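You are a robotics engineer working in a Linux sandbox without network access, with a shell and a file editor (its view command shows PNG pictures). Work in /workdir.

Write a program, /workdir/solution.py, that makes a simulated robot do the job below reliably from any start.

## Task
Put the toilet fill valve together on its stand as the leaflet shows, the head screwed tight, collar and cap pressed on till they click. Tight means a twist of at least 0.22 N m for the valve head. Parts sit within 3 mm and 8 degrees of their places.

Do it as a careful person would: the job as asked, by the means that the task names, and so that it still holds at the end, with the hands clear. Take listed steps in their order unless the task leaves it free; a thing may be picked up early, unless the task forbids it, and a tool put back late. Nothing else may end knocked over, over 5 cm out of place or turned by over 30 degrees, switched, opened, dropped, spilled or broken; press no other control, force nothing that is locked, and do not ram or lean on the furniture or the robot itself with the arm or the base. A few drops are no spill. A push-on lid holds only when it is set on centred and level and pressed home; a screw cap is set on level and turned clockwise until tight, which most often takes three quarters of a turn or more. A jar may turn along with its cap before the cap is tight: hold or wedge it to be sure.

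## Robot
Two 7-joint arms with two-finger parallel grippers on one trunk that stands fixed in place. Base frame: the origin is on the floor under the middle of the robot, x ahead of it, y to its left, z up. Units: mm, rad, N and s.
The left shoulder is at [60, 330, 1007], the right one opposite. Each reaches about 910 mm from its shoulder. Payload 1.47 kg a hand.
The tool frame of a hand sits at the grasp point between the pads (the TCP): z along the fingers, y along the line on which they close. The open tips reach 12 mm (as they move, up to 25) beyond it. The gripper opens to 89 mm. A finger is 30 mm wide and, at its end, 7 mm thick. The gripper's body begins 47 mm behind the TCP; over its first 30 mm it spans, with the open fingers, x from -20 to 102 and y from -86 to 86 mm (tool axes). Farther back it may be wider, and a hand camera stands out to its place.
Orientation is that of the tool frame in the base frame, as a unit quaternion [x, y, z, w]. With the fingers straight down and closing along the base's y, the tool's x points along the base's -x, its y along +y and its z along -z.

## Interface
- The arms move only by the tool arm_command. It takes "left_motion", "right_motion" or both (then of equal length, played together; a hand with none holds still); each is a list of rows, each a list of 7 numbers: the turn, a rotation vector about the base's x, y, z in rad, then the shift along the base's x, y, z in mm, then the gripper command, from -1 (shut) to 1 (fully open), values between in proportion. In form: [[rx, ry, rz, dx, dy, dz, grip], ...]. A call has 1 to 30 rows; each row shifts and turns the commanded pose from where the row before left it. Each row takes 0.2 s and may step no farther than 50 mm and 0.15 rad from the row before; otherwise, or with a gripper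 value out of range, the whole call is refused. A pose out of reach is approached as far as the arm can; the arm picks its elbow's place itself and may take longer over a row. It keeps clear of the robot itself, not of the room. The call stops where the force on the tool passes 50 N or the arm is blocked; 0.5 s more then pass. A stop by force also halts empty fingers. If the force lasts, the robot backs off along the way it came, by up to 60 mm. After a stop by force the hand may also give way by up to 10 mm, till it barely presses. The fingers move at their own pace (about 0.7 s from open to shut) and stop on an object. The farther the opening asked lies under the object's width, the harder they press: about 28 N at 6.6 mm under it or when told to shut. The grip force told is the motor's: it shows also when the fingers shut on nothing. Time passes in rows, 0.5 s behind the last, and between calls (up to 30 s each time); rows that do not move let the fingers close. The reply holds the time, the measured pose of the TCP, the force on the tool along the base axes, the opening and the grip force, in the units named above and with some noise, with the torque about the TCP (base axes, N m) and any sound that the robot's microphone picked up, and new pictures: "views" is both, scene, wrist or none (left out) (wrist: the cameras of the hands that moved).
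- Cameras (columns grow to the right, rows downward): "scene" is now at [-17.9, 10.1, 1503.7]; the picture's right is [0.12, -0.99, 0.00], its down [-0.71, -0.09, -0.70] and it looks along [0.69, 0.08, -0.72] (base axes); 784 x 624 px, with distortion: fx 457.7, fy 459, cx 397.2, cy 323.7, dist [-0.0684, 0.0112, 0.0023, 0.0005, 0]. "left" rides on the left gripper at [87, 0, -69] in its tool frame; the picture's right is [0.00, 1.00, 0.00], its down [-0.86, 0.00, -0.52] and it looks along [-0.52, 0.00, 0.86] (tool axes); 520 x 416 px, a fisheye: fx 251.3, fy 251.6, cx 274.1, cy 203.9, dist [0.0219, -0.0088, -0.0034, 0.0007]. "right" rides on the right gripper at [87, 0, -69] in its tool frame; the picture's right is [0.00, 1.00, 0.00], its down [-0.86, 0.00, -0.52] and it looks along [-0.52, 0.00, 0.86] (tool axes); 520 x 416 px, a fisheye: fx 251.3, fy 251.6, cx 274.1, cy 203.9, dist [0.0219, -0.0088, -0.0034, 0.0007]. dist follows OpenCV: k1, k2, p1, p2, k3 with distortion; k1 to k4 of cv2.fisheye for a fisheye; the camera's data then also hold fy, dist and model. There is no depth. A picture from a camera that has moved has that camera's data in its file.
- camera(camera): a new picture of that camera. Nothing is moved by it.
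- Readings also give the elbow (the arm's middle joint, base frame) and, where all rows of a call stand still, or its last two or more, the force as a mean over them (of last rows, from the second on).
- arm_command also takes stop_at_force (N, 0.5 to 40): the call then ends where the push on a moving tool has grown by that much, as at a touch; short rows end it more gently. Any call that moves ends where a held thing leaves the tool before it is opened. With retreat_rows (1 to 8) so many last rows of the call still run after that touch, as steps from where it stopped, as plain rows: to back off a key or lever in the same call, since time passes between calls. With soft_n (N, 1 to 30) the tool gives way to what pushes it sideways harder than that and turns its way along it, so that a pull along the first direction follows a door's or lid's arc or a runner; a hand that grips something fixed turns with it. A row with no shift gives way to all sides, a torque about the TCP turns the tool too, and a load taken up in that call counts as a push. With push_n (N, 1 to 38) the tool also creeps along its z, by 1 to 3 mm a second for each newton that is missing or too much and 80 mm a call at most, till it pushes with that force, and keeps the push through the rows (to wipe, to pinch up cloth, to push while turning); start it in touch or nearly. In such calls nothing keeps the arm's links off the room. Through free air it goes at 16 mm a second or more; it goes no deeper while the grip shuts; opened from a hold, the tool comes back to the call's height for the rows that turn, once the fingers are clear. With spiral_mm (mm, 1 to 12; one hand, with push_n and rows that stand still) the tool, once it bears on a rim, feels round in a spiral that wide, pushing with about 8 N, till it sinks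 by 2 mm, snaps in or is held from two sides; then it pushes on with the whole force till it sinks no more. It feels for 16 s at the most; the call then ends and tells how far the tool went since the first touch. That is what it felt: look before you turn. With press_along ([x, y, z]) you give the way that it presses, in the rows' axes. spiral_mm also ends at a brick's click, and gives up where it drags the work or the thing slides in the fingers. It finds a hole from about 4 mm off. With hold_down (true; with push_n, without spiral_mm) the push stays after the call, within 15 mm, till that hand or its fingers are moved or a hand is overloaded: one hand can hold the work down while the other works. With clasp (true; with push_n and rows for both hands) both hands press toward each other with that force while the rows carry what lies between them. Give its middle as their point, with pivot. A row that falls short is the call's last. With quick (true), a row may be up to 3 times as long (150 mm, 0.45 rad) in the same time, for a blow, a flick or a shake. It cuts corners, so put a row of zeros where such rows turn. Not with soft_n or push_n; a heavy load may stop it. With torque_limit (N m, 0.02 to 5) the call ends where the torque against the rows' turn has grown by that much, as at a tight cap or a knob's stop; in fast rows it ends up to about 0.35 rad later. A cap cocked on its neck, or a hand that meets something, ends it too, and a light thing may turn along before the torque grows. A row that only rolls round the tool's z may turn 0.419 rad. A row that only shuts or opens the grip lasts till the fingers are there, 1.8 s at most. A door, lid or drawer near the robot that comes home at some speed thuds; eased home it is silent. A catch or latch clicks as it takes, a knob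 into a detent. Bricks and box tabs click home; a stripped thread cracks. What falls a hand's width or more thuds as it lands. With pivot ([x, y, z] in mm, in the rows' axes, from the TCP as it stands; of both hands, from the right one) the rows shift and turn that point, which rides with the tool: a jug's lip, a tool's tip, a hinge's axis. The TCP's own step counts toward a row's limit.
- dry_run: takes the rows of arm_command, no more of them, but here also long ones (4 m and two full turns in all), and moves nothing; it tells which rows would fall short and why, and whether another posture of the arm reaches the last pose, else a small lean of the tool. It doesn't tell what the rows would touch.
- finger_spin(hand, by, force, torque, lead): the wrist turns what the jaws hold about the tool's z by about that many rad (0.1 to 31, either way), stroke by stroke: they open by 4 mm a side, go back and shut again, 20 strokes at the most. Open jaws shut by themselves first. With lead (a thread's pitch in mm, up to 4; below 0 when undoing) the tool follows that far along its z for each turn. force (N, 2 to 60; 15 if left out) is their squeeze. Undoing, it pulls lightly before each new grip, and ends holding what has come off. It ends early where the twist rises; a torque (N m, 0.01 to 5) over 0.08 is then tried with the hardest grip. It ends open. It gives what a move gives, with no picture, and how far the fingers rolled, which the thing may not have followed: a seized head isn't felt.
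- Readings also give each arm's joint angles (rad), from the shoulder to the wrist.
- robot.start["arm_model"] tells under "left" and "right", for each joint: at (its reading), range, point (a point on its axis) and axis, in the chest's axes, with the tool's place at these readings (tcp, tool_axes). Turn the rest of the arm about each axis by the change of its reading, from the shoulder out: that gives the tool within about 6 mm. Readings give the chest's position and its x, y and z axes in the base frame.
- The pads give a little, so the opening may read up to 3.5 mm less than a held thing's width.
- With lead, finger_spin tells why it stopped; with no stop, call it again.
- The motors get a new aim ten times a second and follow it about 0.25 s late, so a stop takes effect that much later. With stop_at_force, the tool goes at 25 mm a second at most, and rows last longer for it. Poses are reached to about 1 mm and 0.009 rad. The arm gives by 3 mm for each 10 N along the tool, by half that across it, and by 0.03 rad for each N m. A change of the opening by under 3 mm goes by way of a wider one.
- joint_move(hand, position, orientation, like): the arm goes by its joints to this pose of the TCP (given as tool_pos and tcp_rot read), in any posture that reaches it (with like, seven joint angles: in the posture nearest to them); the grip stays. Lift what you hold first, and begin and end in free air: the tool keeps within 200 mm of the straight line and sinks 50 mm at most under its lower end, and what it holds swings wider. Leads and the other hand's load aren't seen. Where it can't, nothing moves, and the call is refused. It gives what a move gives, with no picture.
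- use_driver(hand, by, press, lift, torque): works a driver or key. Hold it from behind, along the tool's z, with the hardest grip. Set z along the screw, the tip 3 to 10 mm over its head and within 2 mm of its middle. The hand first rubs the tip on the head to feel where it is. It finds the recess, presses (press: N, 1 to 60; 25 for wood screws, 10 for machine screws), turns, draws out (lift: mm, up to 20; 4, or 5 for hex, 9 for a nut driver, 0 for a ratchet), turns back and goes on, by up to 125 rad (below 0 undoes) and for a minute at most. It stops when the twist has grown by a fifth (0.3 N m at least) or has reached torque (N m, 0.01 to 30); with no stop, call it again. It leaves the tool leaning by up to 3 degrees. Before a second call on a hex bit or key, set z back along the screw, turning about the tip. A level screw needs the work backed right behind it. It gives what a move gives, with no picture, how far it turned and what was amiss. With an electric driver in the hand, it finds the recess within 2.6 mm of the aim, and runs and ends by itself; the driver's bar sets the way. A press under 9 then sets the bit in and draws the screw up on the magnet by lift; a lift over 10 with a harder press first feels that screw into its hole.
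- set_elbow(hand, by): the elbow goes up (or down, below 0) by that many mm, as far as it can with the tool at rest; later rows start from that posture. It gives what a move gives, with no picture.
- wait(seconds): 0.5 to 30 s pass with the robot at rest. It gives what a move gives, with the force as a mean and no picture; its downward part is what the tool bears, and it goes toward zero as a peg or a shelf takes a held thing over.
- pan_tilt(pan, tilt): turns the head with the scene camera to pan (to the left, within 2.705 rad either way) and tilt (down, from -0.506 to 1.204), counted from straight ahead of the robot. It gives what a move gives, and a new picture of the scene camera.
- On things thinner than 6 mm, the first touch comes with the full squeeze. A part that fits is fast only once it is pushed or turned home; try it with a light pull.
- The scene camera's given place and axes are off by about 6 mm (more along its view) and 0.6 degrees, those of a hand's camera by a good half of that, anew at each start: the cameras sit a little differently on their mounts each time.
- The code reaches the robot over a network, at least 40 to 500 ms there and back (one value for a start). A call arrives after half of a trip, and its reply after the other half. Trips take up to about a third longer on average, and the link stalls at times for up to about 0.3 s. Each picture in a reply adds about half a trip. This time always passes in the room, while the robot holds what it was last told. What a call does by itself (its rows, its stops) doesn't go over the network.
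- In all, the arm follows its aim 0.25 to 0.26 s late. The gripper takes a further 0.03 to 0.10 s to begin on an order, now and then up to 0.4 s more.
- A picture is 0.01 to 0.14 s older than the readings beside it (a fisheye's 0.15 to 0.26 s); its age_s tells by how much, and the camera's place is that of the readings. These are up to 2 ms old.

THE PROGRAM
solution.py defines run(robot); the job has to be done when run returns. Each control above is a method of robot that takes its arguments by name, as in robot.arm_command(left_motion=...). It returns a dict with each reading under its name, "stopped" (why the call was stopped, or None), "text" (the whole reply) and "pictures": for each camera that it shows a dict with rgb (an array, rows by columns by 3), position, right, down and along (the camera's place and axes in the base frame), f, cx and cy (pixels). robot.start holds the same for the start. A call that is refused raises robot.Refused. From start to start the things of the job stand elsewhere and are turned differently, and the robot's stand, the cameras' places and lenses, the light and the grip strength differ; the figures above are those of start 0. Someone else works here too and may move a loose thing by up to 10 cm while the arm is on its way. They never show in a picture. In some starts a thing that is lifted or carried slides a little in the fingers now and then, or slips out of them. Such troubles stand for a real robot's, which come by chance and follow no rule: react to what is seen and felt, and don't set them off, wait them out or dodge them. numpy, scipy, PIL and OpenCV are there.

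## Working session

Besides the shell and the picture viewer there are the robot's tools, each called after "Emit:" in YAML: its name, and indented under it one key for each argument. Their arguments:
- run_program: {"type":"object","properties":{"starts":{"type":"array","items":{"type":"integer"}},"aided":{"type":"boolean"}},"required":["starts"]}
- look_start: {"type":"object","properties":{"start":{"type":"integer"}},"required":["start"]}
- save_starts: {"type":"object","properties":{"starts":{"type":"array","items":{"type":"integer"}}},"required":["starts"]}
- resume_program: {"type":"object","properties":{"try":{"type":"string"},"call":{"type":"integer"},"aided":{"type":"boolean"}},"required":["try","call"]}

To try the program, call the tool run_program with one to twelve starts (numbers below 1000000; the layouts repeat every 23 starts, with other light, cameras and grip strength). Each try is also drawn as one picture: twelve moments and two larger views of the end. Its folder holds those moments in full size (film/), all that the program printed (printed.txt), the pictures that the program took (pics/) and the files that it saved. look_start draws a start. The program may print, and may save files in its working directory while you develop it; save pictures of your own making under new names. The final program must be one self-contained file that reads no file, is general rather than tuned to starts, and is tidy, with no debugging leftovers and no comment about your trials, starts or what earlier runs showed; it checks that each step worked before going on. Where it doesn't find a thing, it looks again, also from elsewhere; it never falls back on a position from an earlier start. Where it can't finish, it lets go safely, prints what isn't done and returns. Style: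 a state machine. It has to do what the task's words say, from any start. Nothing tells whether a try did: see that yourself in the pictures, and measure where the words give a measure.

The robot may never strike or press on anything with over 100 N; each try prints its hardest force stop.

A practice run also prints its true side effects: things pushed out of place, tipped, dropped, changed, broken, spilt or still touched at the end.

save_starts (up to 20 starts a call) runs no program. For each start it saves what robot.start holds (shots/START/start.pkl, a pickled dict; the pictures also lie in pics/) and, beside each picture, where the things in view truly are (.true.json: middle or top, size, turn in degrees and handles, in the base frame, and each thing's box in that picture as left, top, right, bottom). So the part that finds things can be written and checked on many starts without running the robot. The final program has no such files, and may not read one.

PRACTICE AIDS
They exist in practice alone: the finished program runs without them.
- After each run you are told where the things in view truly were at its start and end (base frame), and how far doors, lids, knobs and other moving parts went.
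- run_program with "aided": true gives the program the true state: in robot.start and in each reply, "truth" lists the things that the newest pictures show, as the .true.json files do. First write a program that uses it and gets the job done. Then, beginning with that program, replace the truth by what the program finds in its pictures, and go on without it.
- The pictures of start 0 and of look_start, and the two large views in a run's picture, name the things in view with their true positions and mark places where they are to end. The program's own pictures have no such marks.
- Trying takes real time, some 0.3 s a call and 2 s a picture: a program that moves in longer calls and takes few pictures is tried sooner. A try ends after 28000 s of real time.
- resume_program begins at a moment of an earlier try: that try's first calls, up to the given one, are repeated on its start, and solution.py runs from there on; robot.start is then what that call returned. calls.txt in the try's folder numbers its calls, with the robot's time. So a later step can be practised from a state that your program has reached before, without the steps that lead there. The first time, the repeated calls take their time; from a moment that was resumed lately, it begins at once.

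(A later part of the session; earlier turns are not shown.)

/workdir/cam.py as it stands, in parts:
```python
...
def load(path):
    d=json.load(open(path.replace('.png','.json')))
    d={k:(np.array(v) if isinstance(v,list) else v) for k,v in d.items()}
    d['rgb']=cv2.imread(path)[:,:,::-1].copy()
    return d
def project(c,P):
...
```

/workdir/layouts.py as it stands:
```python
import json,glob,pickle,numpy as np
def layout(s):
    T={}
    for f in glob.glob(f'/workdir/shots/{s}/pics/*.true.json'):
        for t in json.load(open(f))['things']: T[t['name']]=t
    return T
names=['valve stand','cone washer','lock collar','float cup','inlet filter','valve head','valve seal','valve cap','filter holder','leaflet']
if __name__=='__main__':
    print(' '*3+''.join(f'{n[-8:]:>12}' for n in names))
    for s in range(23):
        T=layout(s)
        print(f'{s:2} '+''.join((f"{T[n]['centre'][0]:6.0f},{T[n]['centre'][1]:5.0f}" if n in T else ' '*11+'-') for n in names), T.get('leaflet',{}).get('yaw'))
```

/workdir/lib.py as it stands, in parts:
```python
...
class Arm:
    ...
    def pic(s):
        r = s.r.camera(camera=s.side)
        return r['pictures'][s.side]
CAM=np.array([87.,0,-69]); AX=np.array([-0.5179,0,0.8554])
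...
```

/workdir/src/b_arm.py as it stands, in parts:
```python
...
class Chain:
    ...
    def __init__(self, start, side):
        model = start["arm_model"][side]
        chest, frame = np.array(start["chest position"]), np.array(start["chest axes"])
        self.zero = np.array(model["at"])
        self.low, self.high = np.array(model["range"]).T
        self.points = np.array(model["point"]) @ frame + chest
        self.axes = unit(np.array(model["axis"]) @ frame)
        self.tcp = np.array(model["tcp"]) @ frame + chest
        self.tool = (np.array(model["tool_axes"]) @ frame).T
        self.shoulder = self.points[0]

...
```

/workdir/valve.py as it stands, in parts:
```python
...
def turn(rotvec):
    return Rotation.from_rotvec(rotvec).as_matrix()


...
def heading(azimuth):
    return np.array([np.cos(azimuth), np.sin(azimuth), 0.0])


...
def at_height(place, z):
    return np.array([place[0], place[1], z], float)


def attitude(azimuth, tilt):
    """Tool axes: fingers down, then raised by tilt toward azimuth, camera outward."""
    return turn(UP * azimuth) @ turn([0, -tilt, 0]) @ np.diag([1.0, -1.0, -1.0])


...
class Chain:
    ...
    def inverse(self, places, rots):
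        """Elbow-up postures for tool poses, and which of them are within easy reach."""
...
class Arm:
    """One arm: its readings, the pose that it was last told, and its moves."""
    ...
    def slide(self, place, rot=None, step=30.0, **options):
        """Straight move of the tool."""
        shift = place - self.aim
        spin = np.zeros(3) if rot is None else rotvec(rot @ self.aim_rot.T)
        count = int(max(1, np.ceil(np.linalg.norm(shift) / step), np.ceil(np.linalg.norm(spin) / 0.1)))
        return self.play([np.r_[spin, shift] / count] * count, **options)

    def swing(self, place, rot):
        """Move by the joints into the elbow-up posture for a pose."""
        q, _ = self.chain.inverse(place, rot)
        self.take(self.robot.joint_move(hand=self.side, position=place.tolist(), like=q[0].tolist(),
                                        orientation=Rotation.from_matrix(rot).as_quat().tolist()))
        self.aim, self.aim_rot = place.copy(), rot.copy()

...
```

View /workdir/m.png

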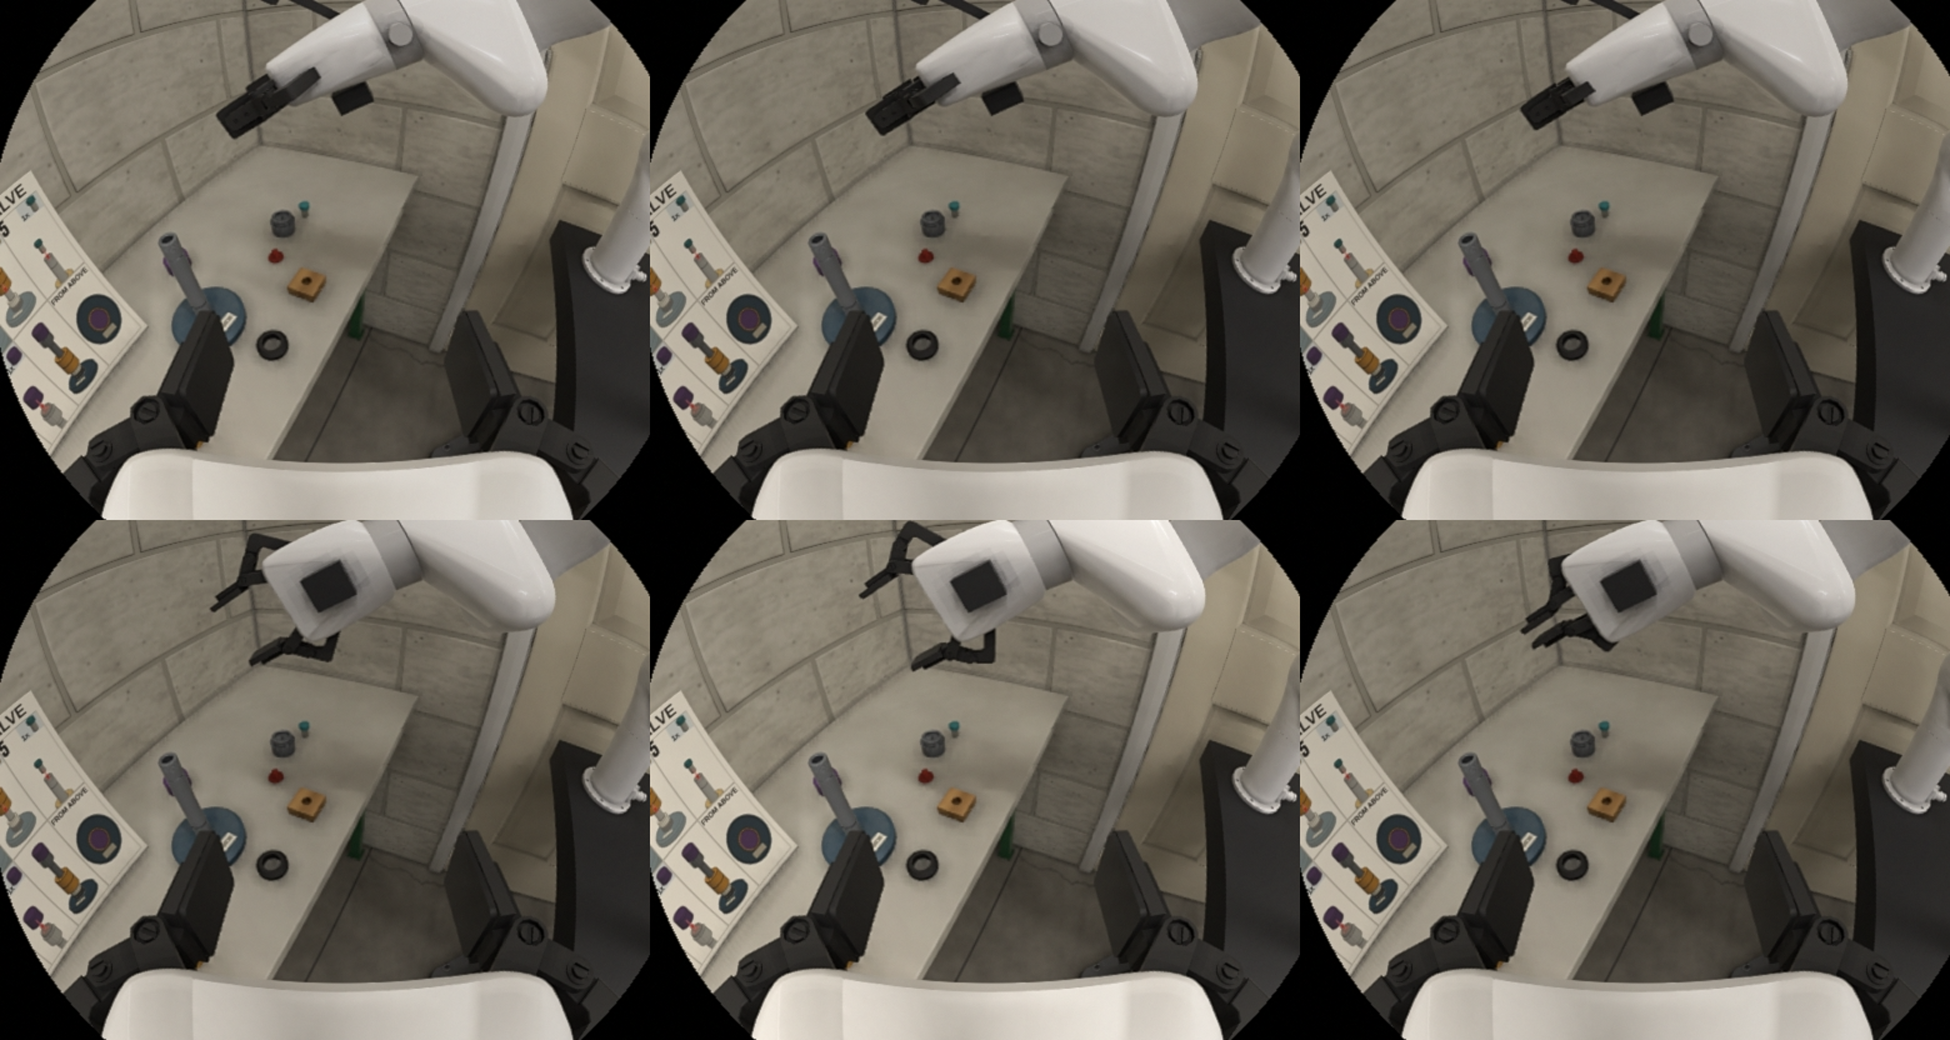

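View /workdir/m2.png

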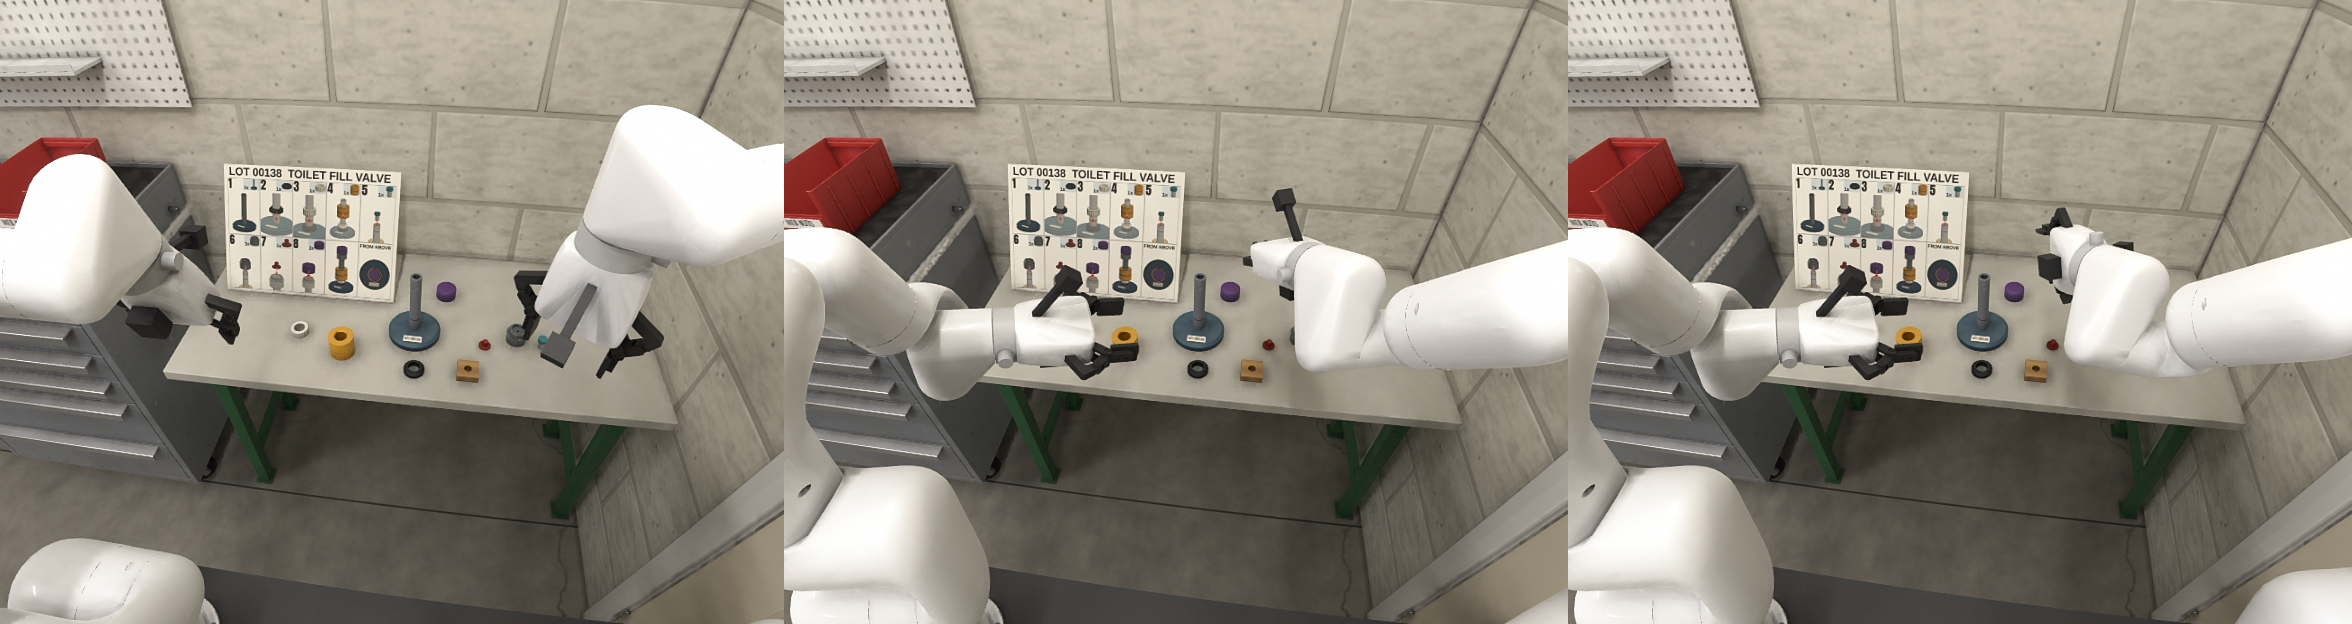

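```bash
cd /workdir; head -12 runs/015_start0/calls.txt; head -8 runs/015_start0/printed.txt; python - <<'EOF'
import pickle,numpy as np,cv2,cam
from scipy.spatial.transform import Rotation as Rot
D=pickle.load(open('runs/015_start0/data.pkl','rb'))
print(D[0]['text'])
def rect(d,plane,off=0):
    c=list(d['pictures'].values())[0]
    p=np.array(d['right_tool_pos']);R=Rot.from_quat(d['right_tcp_rot']).as_matrix()
    z,x=np.meshgrid(np.arange(40,-330,-0.4),np.arange(130,-150,-0.4))
    P=np.stack([x,0*x+off,z],-1) if plane=='xz' else np.stack([0*x+off,x,z],-1)
    uv=cam.project(c,P@R.T+p).astype(np.float32)
    im=cv2.remap(c['rgb'],uv[...,0],uv[...,1],cv2.INTER_CUBIC)[:,:,::-1].copy()
    im=np.clip((im/255.)**0.6*255,0,255).astype(np.uint8)
    for v in range(-320,41,20):
        j=int((40-v)/0.4); im[:,min(j,im.shape[1]-1)]=im[:,min(j,im.shape[1]-1)]*0.6+np.array([0,100,0]); cv2.putText(im,str(v),(j,12),0,0.35,(0,0,255))
    for v in range(-140,121,20):
        j=int((130-v)/0.4); im[j]=im[j]*0.6+np.array([0,100,0]); cv2.putText(im,str(v),(0,j),0,0.35,(0,0,255))
    print((c['position']-p)@R)
    return im
cv2.imwrite('m.png',np.vstack([np.hstack([rect(D[3],'xz'),rect(D[1],'xz')]),np.hstack([rect(D[7],'yz'),rect(D[8],'yz')])]))
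EOF
```

```text
1 3.8 s joint_move
2 5.5 s joint_move
3 6.2 s arm_command
4 6.4 s camera
5 9.6 s joint_move
6 13.1 s joint_move
7 14.0 s arm_command
8 14.9 s arm_command
9 15.0 s camera
10 16.3 s arm_command
11 17.1 s arm_command
12 17.2 s camera
hand89 left [ 439.9  150.  1009.5] [ 440.  150. 1010.] [-0.227  0.197  0.012  2.56  -1.464 -1.285  0.391]
hand45 left [ 439.9  150.  1009.5] [ 440.  150. 1010.] [-0.227  0.197  0.012  2.56  -1.464 -1.285  0.391]
hand12 left [ 439.9  150.  1009.5] [ 440.  150. 1010.] [-0.227  0.197  0.012  2.56  -1.464 -1.285  0.391]
handroll left [ 439.9  150.  1009.5] [ 440.  150. 1010.] [-0.227  0.197  0.012  2.56  -1.464 -1.285  0.391]
handroll left [ 439.9  150.  1009.5] [ 440.  150. 1010.] [-0.227  0.197  0.012  2.56  -1.464 -1.285  0.391]
handroll left [ 439.9  150.  1009.5] [ 440.  150. 1010.] [-0.227  0.197  0.012  2.56  -1.464 -1.285  0.391]
valve stand right [697.4  54.7 944.8] [697.  56. 944.] [ 0.546  0.583 -0.01   1.761 -0.038 -0.101  0.038]
valve stand right [653.1  29.8 933.4] [654.2  30.1 934. ] [ 0.579  0.543 -0.042  2.058 -0.016 -0.56   0.03 ]
takenTraceback (most recent call last):
  File "<stdin>", line 19, in <module>
  File "<stdin>", line 7, in rect
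KeyError: 'right_tool_pos'
```

View /workdir/m.png

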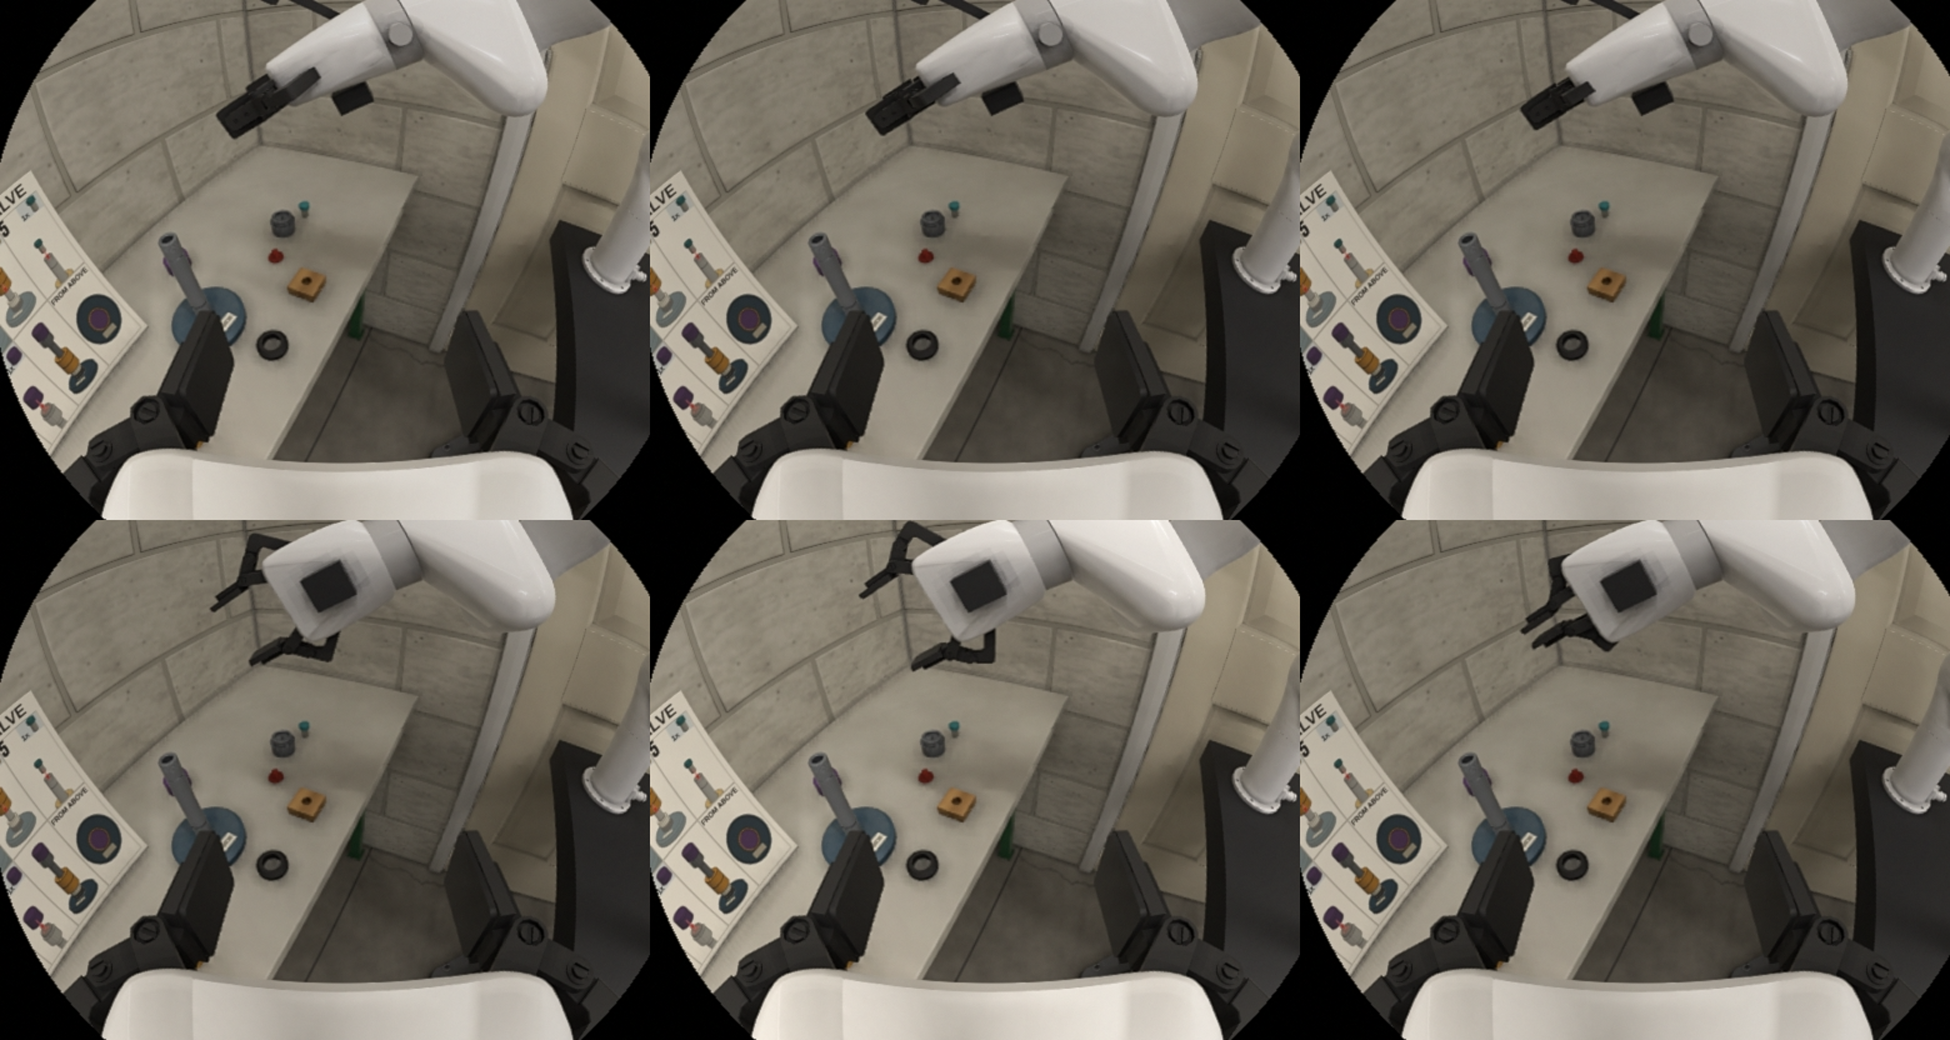

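```bash
cd /workdir; python - <<'EOF'
import pickle,numpy as np,cv2,cam
from valve import *
D=pickle.load(open('runs/015_start0/data.pkl','rb'))
def rect(d,plane,off=0):
    c=list(d['pictures'].values())[0]
    p=np.array([640,-60,1020.]);R=attitude(0.4,1.1)
    if plane=='yz': R=R@turn([0,0,np.pi/2])
    z,x=np.meshgrid(np.arange(40,-330,-0.45),np.arange(130,-150,-0.45))
    P=np.stack([x,0*x+off,z],-1) if plane=='xz' else np.stack([0*x+off,x,z],-1)
    uv=cam.project(c,P@R.T+p).astype(np.float32)
    im=cv2.remap(c['rgb'],uv[...,0],uv[...,1],cv2.INTER_CUBIC)[:,:,::-1].copy()
    im=np.clip((im/255.)**0.6*255,0,255).astype(np.uint8)
    for v in range(-320,41,20):
        j=min(int((40-v)/0.45),im.shape[1]-1); im[:,j]=im[:,j]*0.6+np.array([0,100,0]); cv2.putText(im,str(v),(j,12),0,0.35,(0,0,255))
    for v in range(-140,121,20):
        j=int((130-v)/0.45); im[j]=im[j]*0.6+np.array([0,100,0]); cv2.putText(im,str(v),(0,j),0,0.35,(0,0,255))
    print((c['position']-p)@R)
    return im
cv2.imwrite('m.png',np.vstack([np.hstack([rect(D[3],'xz'),rect(D[1],'xz')]),np.hstack([rect(D[7],'yz'),rect(D[8],'yz')])]))
EOF
```

```text
[  32.20235535 -320.55308575 -132.93990193]
[  32.20235535 -320.55308575 -132.93990193]
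[-320.55308575  -32.11323462 -132.89454232]
[-320.55308575  -32.11323462 -132.89454232]
```

View /workdir/m.png

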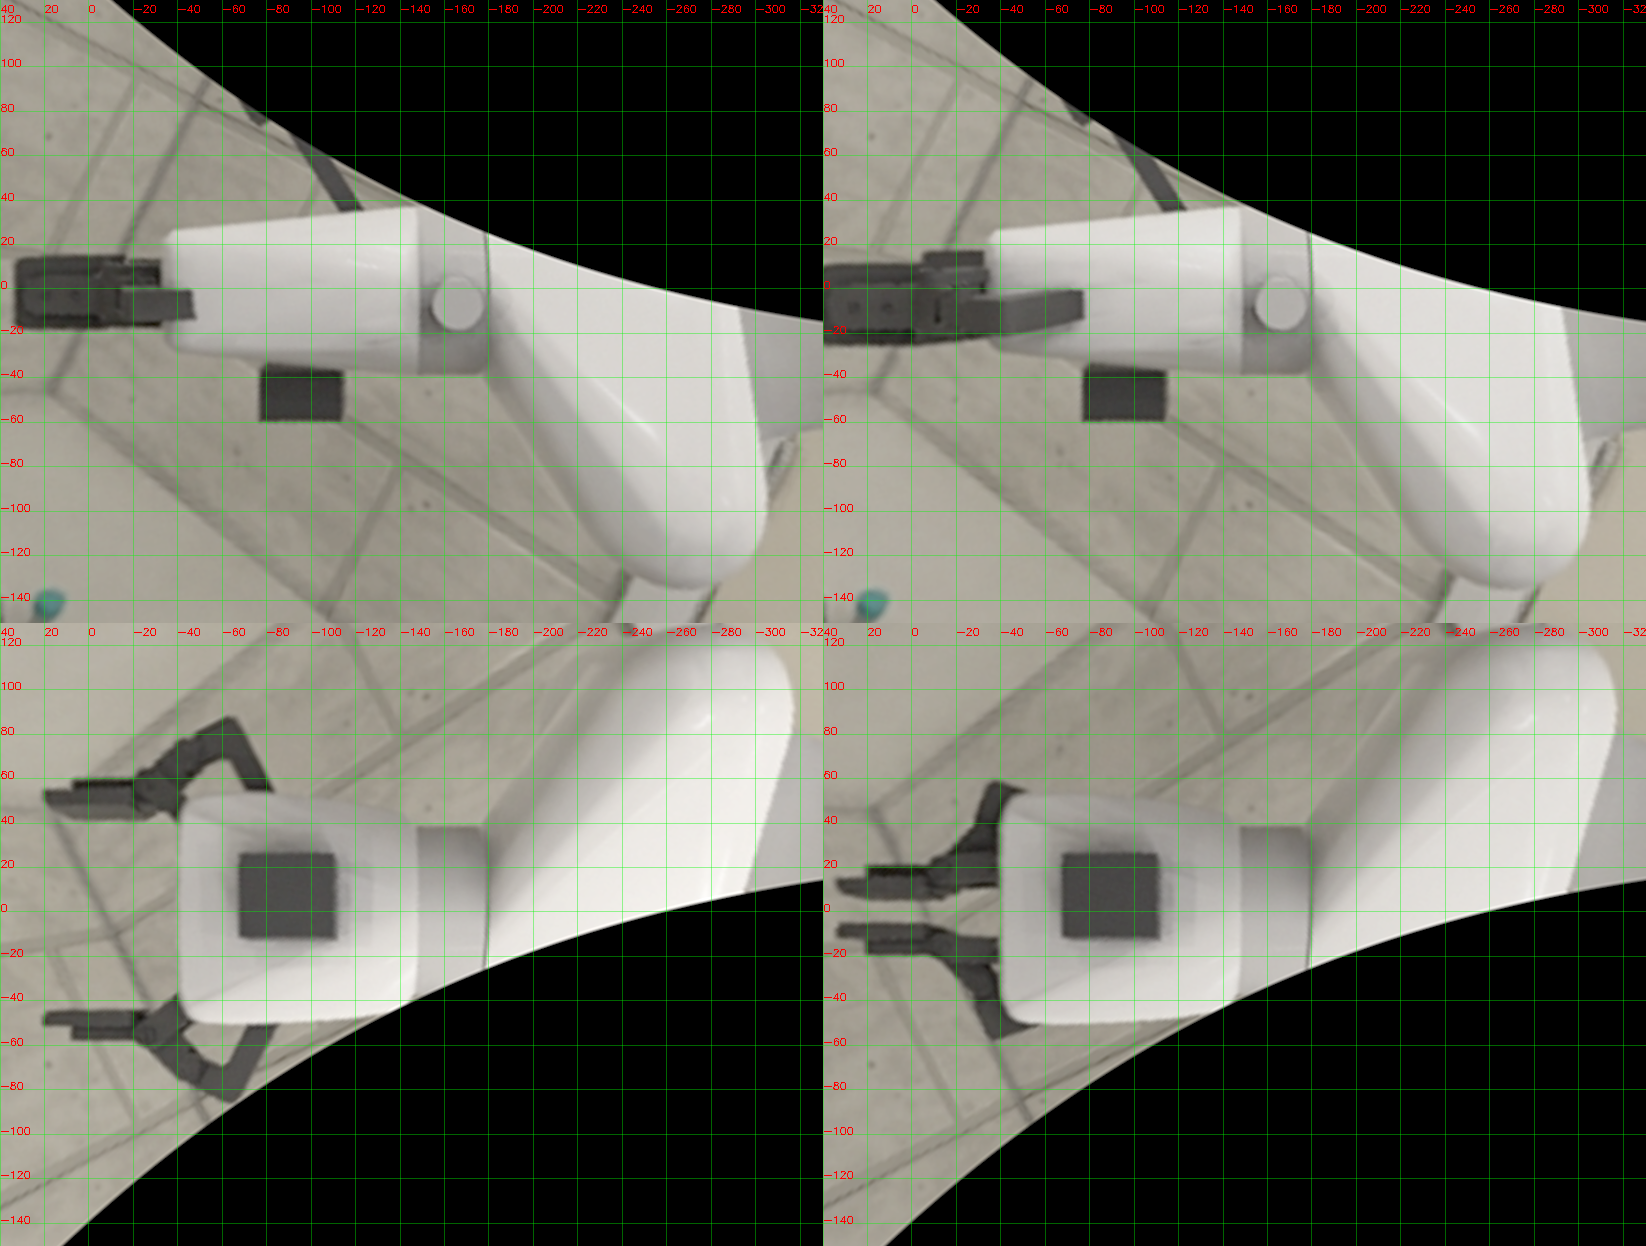

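```bash
cd /workdir; cat > solution.py <<'EOF'
import sys,pickle; sys.path.insert(0,'/workdir')
from valve import *
def run(robot):
    L,R=Arm(robot,'left'),Arm(robot,'right')
    L.swing(np.array([380,330,1050.]),attitude(0,0.3)); print(L.reply['text'])
    R.swing(np.array([380,-330,1050.]),attitude(0,0.3)); print(R.reply['text'])
    R.swing(np.array([380,-330,1050.]),attitude(0,0.3)); print(R.reply['text'])
    for p,r in (([578,107,1000.],attitude(-0.4,1.4)),([624,206,1000.],attitude(-0.22,0.9)),([624,206,900.],attitude(-0.22,1.1))):
        L.swing(np.array(p),r); print(L.chain.inverse(np.array(p),r),L.joints,L.reply['stopped'])
        L.slide(L.aim-[0,0,60]); print(L.joints)
EOF
python - <<'EOF'
import pickle,numpy as np,cv2,cam
D=pickle.load(open('runs/015_start0/data.pkl','rb'))
import layouts
T=layouts.layout(0)
ims=[]
for i in [17,18,19,20,21,22,23,24,25,26,27,28,29,38,39,40,41,42,43,9,10,11,13,16]:
    d=D[i]; c=list(d['pictures'].values())[0]
    p=np.array(T[d['tag']]['centre']); 
    if d['tag']=='valve stand': p[2]=890
    uv=cam.project(c,p); r=max(T[d['tag']]['size'][0] if d['tag']!='valve stand' else 60,T[d['tag']]['size'][2]*0.9 if d['tag']!='valve stand' else 0)*0.72*251/np.linalg.norm(p-c['position'])
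    s=160/r; M=np.array([[s,0,160-s*uv[0]],[0,s,160-s*uv[1]]])
    im=cv2.warpAffine(c['rgb'],M,(320,320),flags=cv2.INTER_CUBIC)
    ims.append(np.clip((im/255.)**0.7*255,0,255).astype(np.uint8))
W=np.vstack([np.hstack(ims[i:i+6]) for i in range(0,24,6)])
cv2.imwrite('m.png',W[:,:,::-1])
EOF
```

```text
(no output)
```

Emit:
run_program:
  starts: [0]
  aided: true

```text
start 0: the program ran to its end; ended at 18 s after 9 calls; force stops 0; side effects: none; picture: runs/016_start0/film.png
truly, at the start (base frame, mm): valve stand middle [697.0, 56.0, 822.0], turned -92.0 degrees; cone washer middle [589.0, 47.0, 747.0], turned -15.0 degrees; float cup middle [624.0, 206.0, 765.0], turned -72.0 degrees; inlet filter middle [687.0, -225.0, 755.0], turned 175.0 degrees; valve seal middle [676.0, -101.0, 749.0], turned -119.0 degrees; lock collar middle [668.0, 313.0, 748.0], turned -157.0 degrees; valve head middle [703.0, -171.0, 757.0], turned -6.0 degrees; valve cap middle [830.0, -9.0, 754.0], turned 2.0 degrees; filter holder middle [595.0, -65.0, 748.0], turned -90.0 degrees
truly, at the end (base frame, mm): valve stand middle [697.0, 56.0, 822.0], turned -92.0 degrees; cone washer middle [589.0, 47.0, 747.0], turned -15.0 degrees; float cup middle [624.0, 206.0, 765.0], turned -72.0 degrees; inlet filter middle [687.0, -225.0, 755.0], turned 175.0 degrees; valve seal middle [676.0, -101.0, 749.0], turned -119.0 degrees; lock collar middle [668.0, 313.0, 748.0], turned -157.0 degrees; valve head middle [703.0, -171.0, 757.0], turned -6.0 degrees; valve cap middle [830.0, -9.0, 754.0], turned 2.0 degrees; leaflet middle [881.0, 325.0, 873.0], turned -90.0 degrees; filter holder middle [595.0, -65.0, 748.0], turned -90.0 degrees
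 -0.003]
left_elbow: [-116.8, 332.4, 1245.9]
right_tool_pos: [381.6, -158.4, 1078.5]
right_tcp_rot: [0.275, 0.961, 0.02, 0.014]
right_force: [-0.3, -0.2, 0.5]
right_wrist_torque: [-0.01, -0.01, 0.0]
right_grip_width: 88.6
right_gripper_force: 0.0
right_joint angles: [0.689, -0.433, -0.162, 2.145, -0.061, 1.377, -2.037]
right_elbow: [9.1, -383.5, 1294.9]
the right forearm leant on something, up to 25 N
chest position: [-0.3, 0.3, 1007.1]
chest axes: [[1.0, 0.0, 0.0001], [0.0, 1.0, -0.0004], [-0.0001, 0.0004, 1.0]]
head pan, tilt: [0.12, 0.801]
stops so far: 1
stopped (right hand): the arm was blocked; the commanded pose is now the measured one
time: 7.5
left_tool_pos: [380.4, 330.1, 1049.7]
left_tcp_rot: [0.989, -0.002, 0.15, -0.001]
left_force: [-0.2, 0.4, -0.8]
left_wrist_torque: [-0.02, 0.0, 0.0]
left_grip_width: 88.6
left_gripper_force: 0.0
left_joint angles: [-0.005, -0.81, 0.005, 2.557, 0.002, 1.094, -0.003]
left_elbow: [-116.8, 332.4, 1245.9]
right_tool_pos: [381.8, -164.0, 1074.8]
right_tcp_rot: [0.322, 0.946, 0.02, 0.014]
right_force: [-0.2, -0.2, -0.3]
right_wrist_torque: [0.02, -0.04, -0.01]
right_grip_width: 88.6
right_gripper_force: 0.0
right_joint angles: [0.545, -0.438, -0.058, 2.164, -0.017, 1.365, -1.991]
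right_elbow: [-2.4, -372.0, 1292.5]
the right forearm leant on something, up to 34 N
chest position: [-0.2, -0.1, 1007.1]
chest axes: [[1.0, 0.0, 0.0], [0.0, 1.0, 0.0], [0.0, 0.0, 1.0]]
head pan, tilt: [0.12, 0.801]
hardest press of base, trunk or arm so far: 33 N
stops so far: 2
stopped (right hand): the arm was blocked (forearm on something outside); the commanded pose is now the measured one
(array([[ 0.41258132,  0.29246923,  0.        ,  2.55579504,  0.01387672,
        -1.10655876, -0.00421122]]), array([ True])) [-0.415  0.45   0.934  2.55   0.136 -1.121 -0.398] None
[-0.3    0.688  0.803  2.506  0.056 -1.288 -0.487]
(array([[ 1.81351054e-01,  1.93426040e-03,  0.00000000e+00,
         2.41659798e+00, -1.70641344e-01, -1.78978240e-01,
         1.43807925e-01]]), array([ True])) [ 9.900e-02  2.000e-03  8.400e-02  2.419e+00 -1.540e-01 -1.820e-01
  1.330e-01] None
[ 1.780e-01  1.540e-01  3.700e-02  2.457e+00 -3.000e-03 -3.720e-01
 -2.000e-03]
(array([[ 2.12775796e-01,  4.00357846e-01,  0.00000000e+00,
         2.48857112e+00, -8.56932781e-03, -8.47204541e-01,
         2.25421786e-03]]), array([ True])) [ 1.870e-01  4.000e-01  3.100e-02  2.491e+00  2.000e-03 -8.480e-01
 -1.600e-02] None
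[ 0.185  0.611  0.028  2.428 -0.003 -1.    -0.019]
```

View /workdir/m.png

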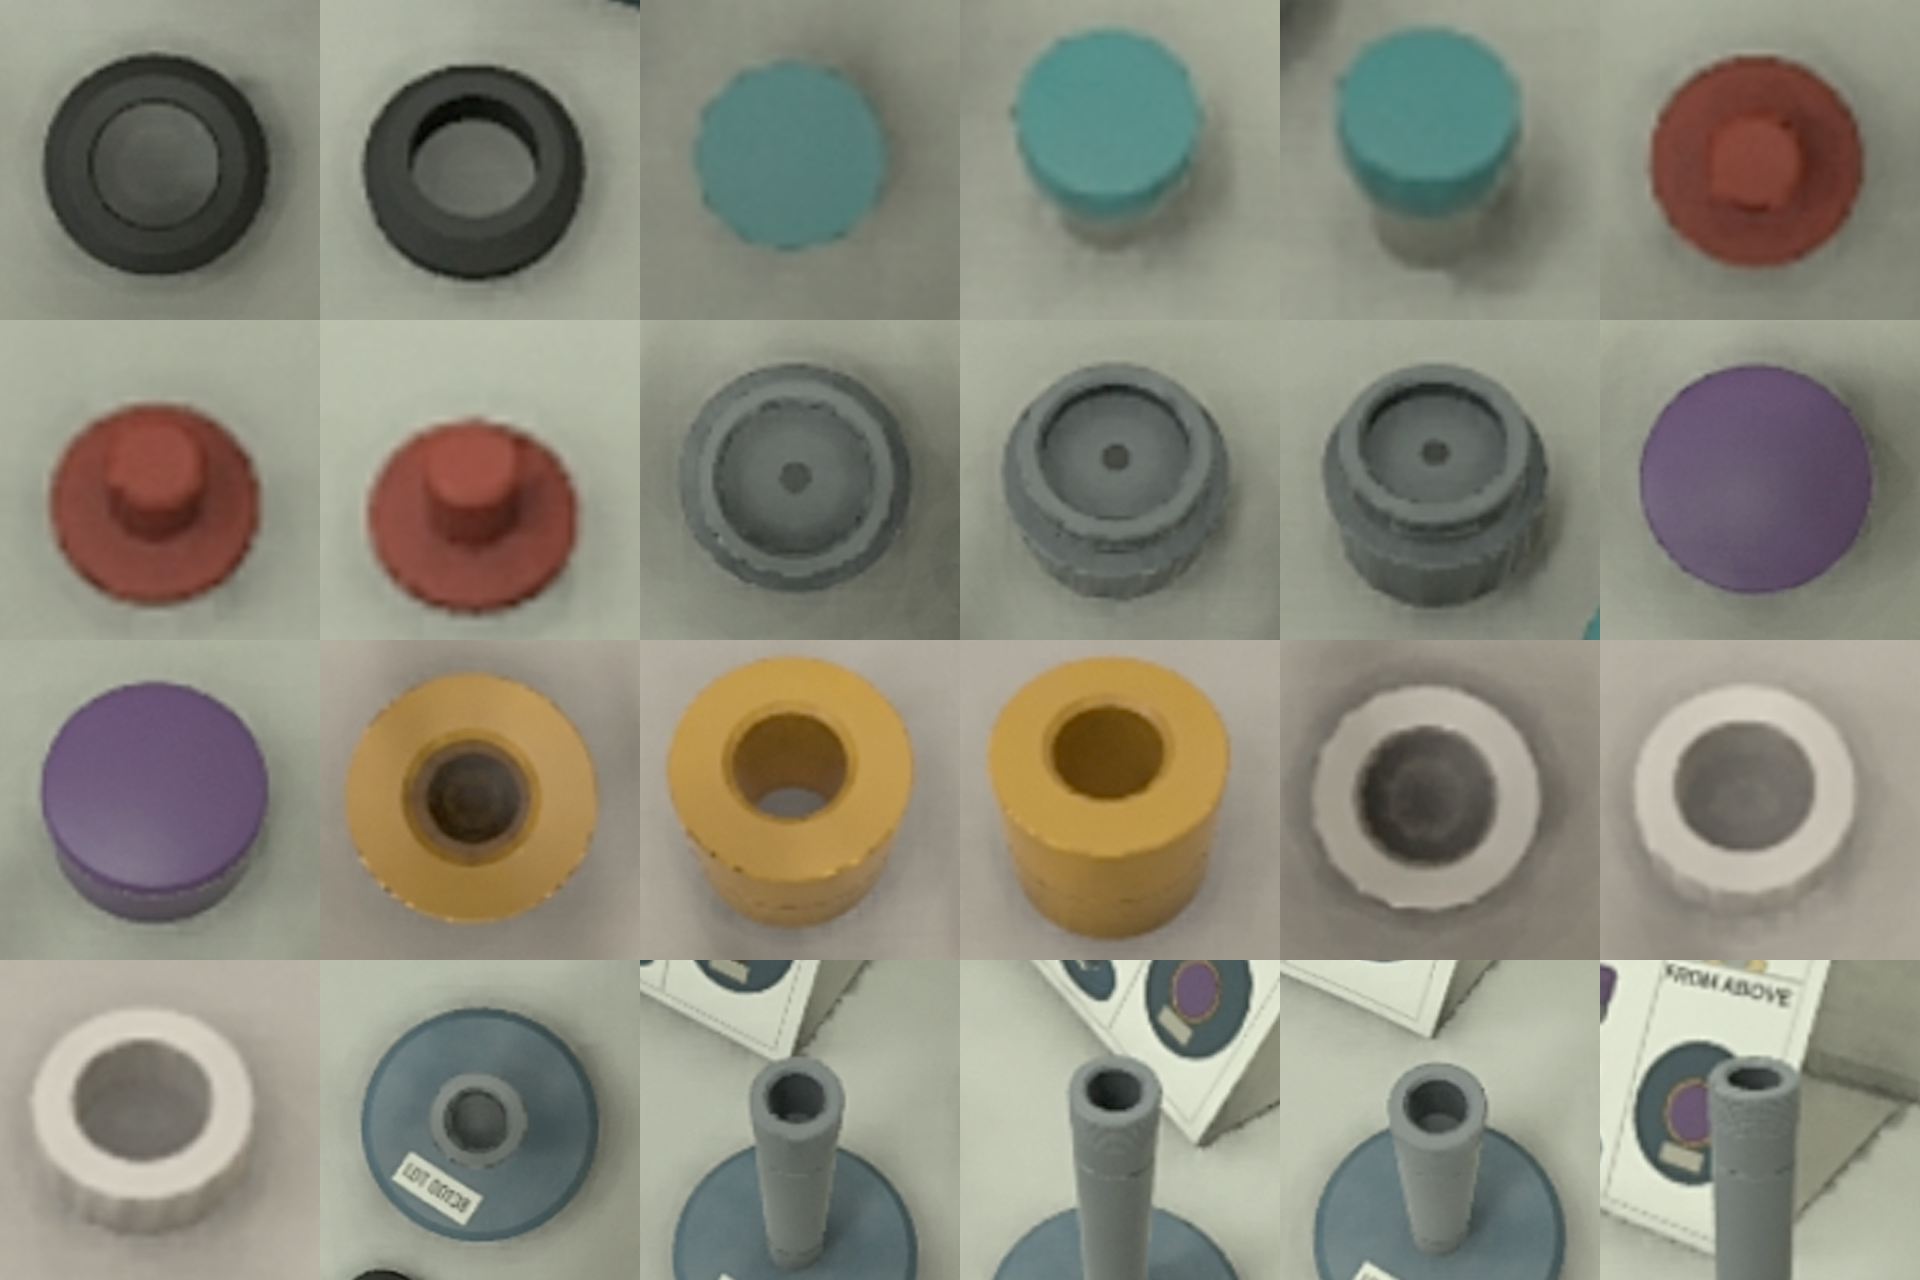

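```bash
cd /workdir; cat > solution.py <<'EOF'
import sys,pickle; sys.path.insert(0,'/workdir')
from valve import *
np.set_printoptions(precision=2,suppress=True,linewidth=200)
def run(robot):
    L,R=Arm(robot,'left'),Arm(robot,'right')
    def P(d,z,az=-0.15): return at_height(L.shoulder+heading(az)*d,z)
    def sw(d,z,th,daz=0):
        p,r=P(d,z),attitude(-0.15+daz,th)
        q,ok=L.chain.inverse(p,r)
        try: L.swing(p,r)
        except robot.Refused as e: print('refused',e)
        print('swing',d,z,th,daz,q[0],L.joints,L.reply['stopped'])
    def sl(d,z,th,daz=0):
        p,r=P(d,z),attitude(-0.15+daz,th)
        q,ok=L.chain.inverse(p,r)
        L.slide(p,r)
        print('slide',d,z,th,daz,q[0],L.joints,L.reply['stopped'],L.place-p)
    sw(450,1050,0)
    for a in ((650,970,1.1),(560,970,1.1),(520,970,1.1),(480,970,1.1),(520,970,0.8),(400,970,0.4),(330,950,0.),(650,970,1.1,0.4),(650,970,0.8,0.4)):
        sw(*a); sw(450,1050,0)
    for a in ((650,970,1.1),(560,970,1.1),(520,970,1.1),(480,970,1.1),(450,970,1.1),(520,970,0.8),(400,970,0.4),(330,950,0.),(650,970,1.1),(650,970,1.1,0.4),(650,970,1.1,-0.4),(650,970,1.1),(650,970,0.8),(650,970,0.8,0.4),(650,970,0.8,-0.4),(650,970,0.8),(450,1050,0)):
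        sl(*a)
EOF
```

```text
(no output)
```

Emit:
run_program:
  starts: [0]
  aided: true

```text
start 0: the program ran to its end; ended at 84 s after 36 calls; force stops 0; side effects: none; picture: runs/017_start0/film.png
truly, at the start (base frame, mm): valve stand middle [697.0, 56.0, 822.0], turned -92.0 degrees; cone washer middle [589.0, 47.0, 747.0], turned -15.0 degrees; float cup middle [624.0, 206.0, 765.0], turned -72.0 degrees; inlet filter middle [687.0, -225.0, 755.0], turned 175.0 degrees; valve seal middle [676.0, -101.0, 749.0], turned -119.0 degrees; lock collar middle [668.0, 313.0, 748.0], turned -157.0 degrees; valve head middle [703.0, -171.0, 757.0], turned -6.0 degrees; valve cap middle [830.0, -9.0, 754.0], turned 2.0 degrees; filter holder middle [595.0, -65.0, 748.0], turned -90.0 degrees
truly, at the end (base frame, mm): valve stand middle [697.0, 56.0, 822.0], turned -92.0 degrees; cone washer middle [589.0, 47.0, 747.0], turned -15.0 degrees; float cup middle [624.0, 206.0, 765.0], turned -72.0 degrees; inlet filter middle [687.0, -225.0, 755.0], turned 175.0 degrees; valve seal middle [676.0, -101.0, 749.0], turned -119.0 degrees; lock collar middle [668.0, 313.0, 748.0], turned -157.0 degrees; valve head middle [703.0, -171.0, 757.0], turned -6.0 degrees; valve cap middle [830.0, -9.0, 754.0], turned 2.0 degrees; filter holder middle [595.0, -65.0, 748.0], turned -90.0 degrees; leaflet middle [881.0, 325.0, 873.0], turned -90.0 degrees
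32  0.  ] None
swing 650 970 0.8 0.4 [ 0.16  0.27  0.    1.96 -1.08  0.33  1.35] [ 0.2   0.27 -0.04  1.96 -1.07  0.33  1.35] None
swing 450 1050 0 0 [ 0.15 -0.1   0.    1.91 -0.    1.33  0.  ] [ 0.1  -0.1   0.04  1.92  0.    1.32 -0.  ] None
slide 650 970 1.1 0 [ 0.15  0.35  0.    2.24  0.   -0.55 -0.  ] [ 0.15  0.35  0.01  2.24  0.01 -0.55 -0.01] None [-0.3   0.03 -0.6 ]
slide 560 970 1.1 0 [ 0.15  0.13  0.    2.57  0.   -0.66 -0.  ] [ 0.14  0.13  0.01  2.57  0.   -0.67 -0.  ] None [-0.31  0.09 -1.1 ]
slide 520 970 1.1 0 [ 0.15  0.02  0.    2.71  0.   -0.7  -0.  ] [ 0.14  0.02  0.01  2.72  0.   -0.7   0.  ] None [-0.66  1.01 -0.2 ]
slide 480 970 1.1 0 [ 0.15 -0.09  0.    2.85  0.   -0.72 -0.  ] [ 0.14 -0.09  0.01  2.85  0.01 -0.73 -0.  ] None [-0.71 -0.77 -1.3 ]
slide 450 970 1.1 0 [ 0.15 -0.18  0.    2.95  0.   -0.73 -0.  ] [ 0.14 -0.18  0.01  2.95 -0.01 -0.73  0.  ] None [ 0.85  0.85 -0.2 ]
slide 520 970 0.8 0 [ 0.15 -0.13  0.    2.59 -0.   -0.12  0.  ] [ 0.13 -0.13  0.02  2.59 -0.02 -0.11  0.02] None [ 0.24  1.01 -0.6 ]
slide 400 970 0.4 0 [ 0.15 -0.5   0.    2.65 -0.    0.6   0.  ] [ 0.2  -0.5  -0.05  2.65 -0.04  0.6   0.03] None [0.89 1.28 0.5 ]
slide 330 950 0.0 0 [ 0.15 -0.46  0.    2.53  0.    1.07  0.  ] [ 0.2  -0.47 -0.05  2.54 -0.02  1.07  0.02] None [-0.89  1.21 -0.7 ]
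slide 650 970 1.1 0 [ 0.15  0.35  0.    2.24  0.   -0.55 -0.  ] [ 0.17  0.35 -0.02  2.24  0.   -0.55  0.  ] None [-0.2   0.23 -0.1 ]
slide 650 970 1.1 0.4 [ 0.46  0.49  0.    1.94  1.22 -0.67 -0.76] [ 0.8   0.52 -0.41  1.97  1.21 -0.52 -0.62] None [1.1  0.83 0.5 ]
slide 650 970 1.1 -0.4 [-0.16  0.49  0.    1.94 -1.22 -0.67  0.76] [-0.53  0.52  0.44  1.97 -1.22 -0.51  0.62] None [ 1.4  -0.37  1.  ]
slide 650 970 1.1 0 [ 0.15  0.35  0.    2.24  0.   -0.55 -0.  ] [ 0.13  0.35  0.02  2.23 -0.   -0.55 -0.01] None [ 1.6  -0.17  0.8 ]
slide 650 970 0.8 0 [ 0.15  0.25  0.    2.11 -0.   -0.02  0.  ] [ 0.17  0.25 -0.01  2.11  0.02 -0.02 -0.02] None [-0.1  -0.27  0.4 ]
slide 650 970 0.8 0.4 [ 0.16  0.27  0.    1.96 -1.08  0.33  1.35] [ 1.09  0.43 -0.98  2.05 -0.19  0.13  0.72] None [0.5  0.43 1.2 ]
slide 650 970 0.8 -0.4 [ 0.14  0.27  0.    1.96  1.07  0.33 -1.35] [-0.78  0.42  0.98  2.05  0.22  0.12 -0.75] None [-0.   -0.87  1.9 ]
slide 650 970 0.8 0 [ 0.15  0.25  0.    2.11 -0.   -0.02  0.  ] [ 0.14  0.25  0.01  2.11  0.01 -0.03 -0.01] None [0.1  1.33 0.4 ]
slide 450 1050 0 0 [ 0.15 -0.1   0.    1.91 -0.    1.33  0.  ] [ 0.14 -0.11  0.    1.92 -0.    1.32 -0.01] None [-0.65  1.85  0.4 ]
```

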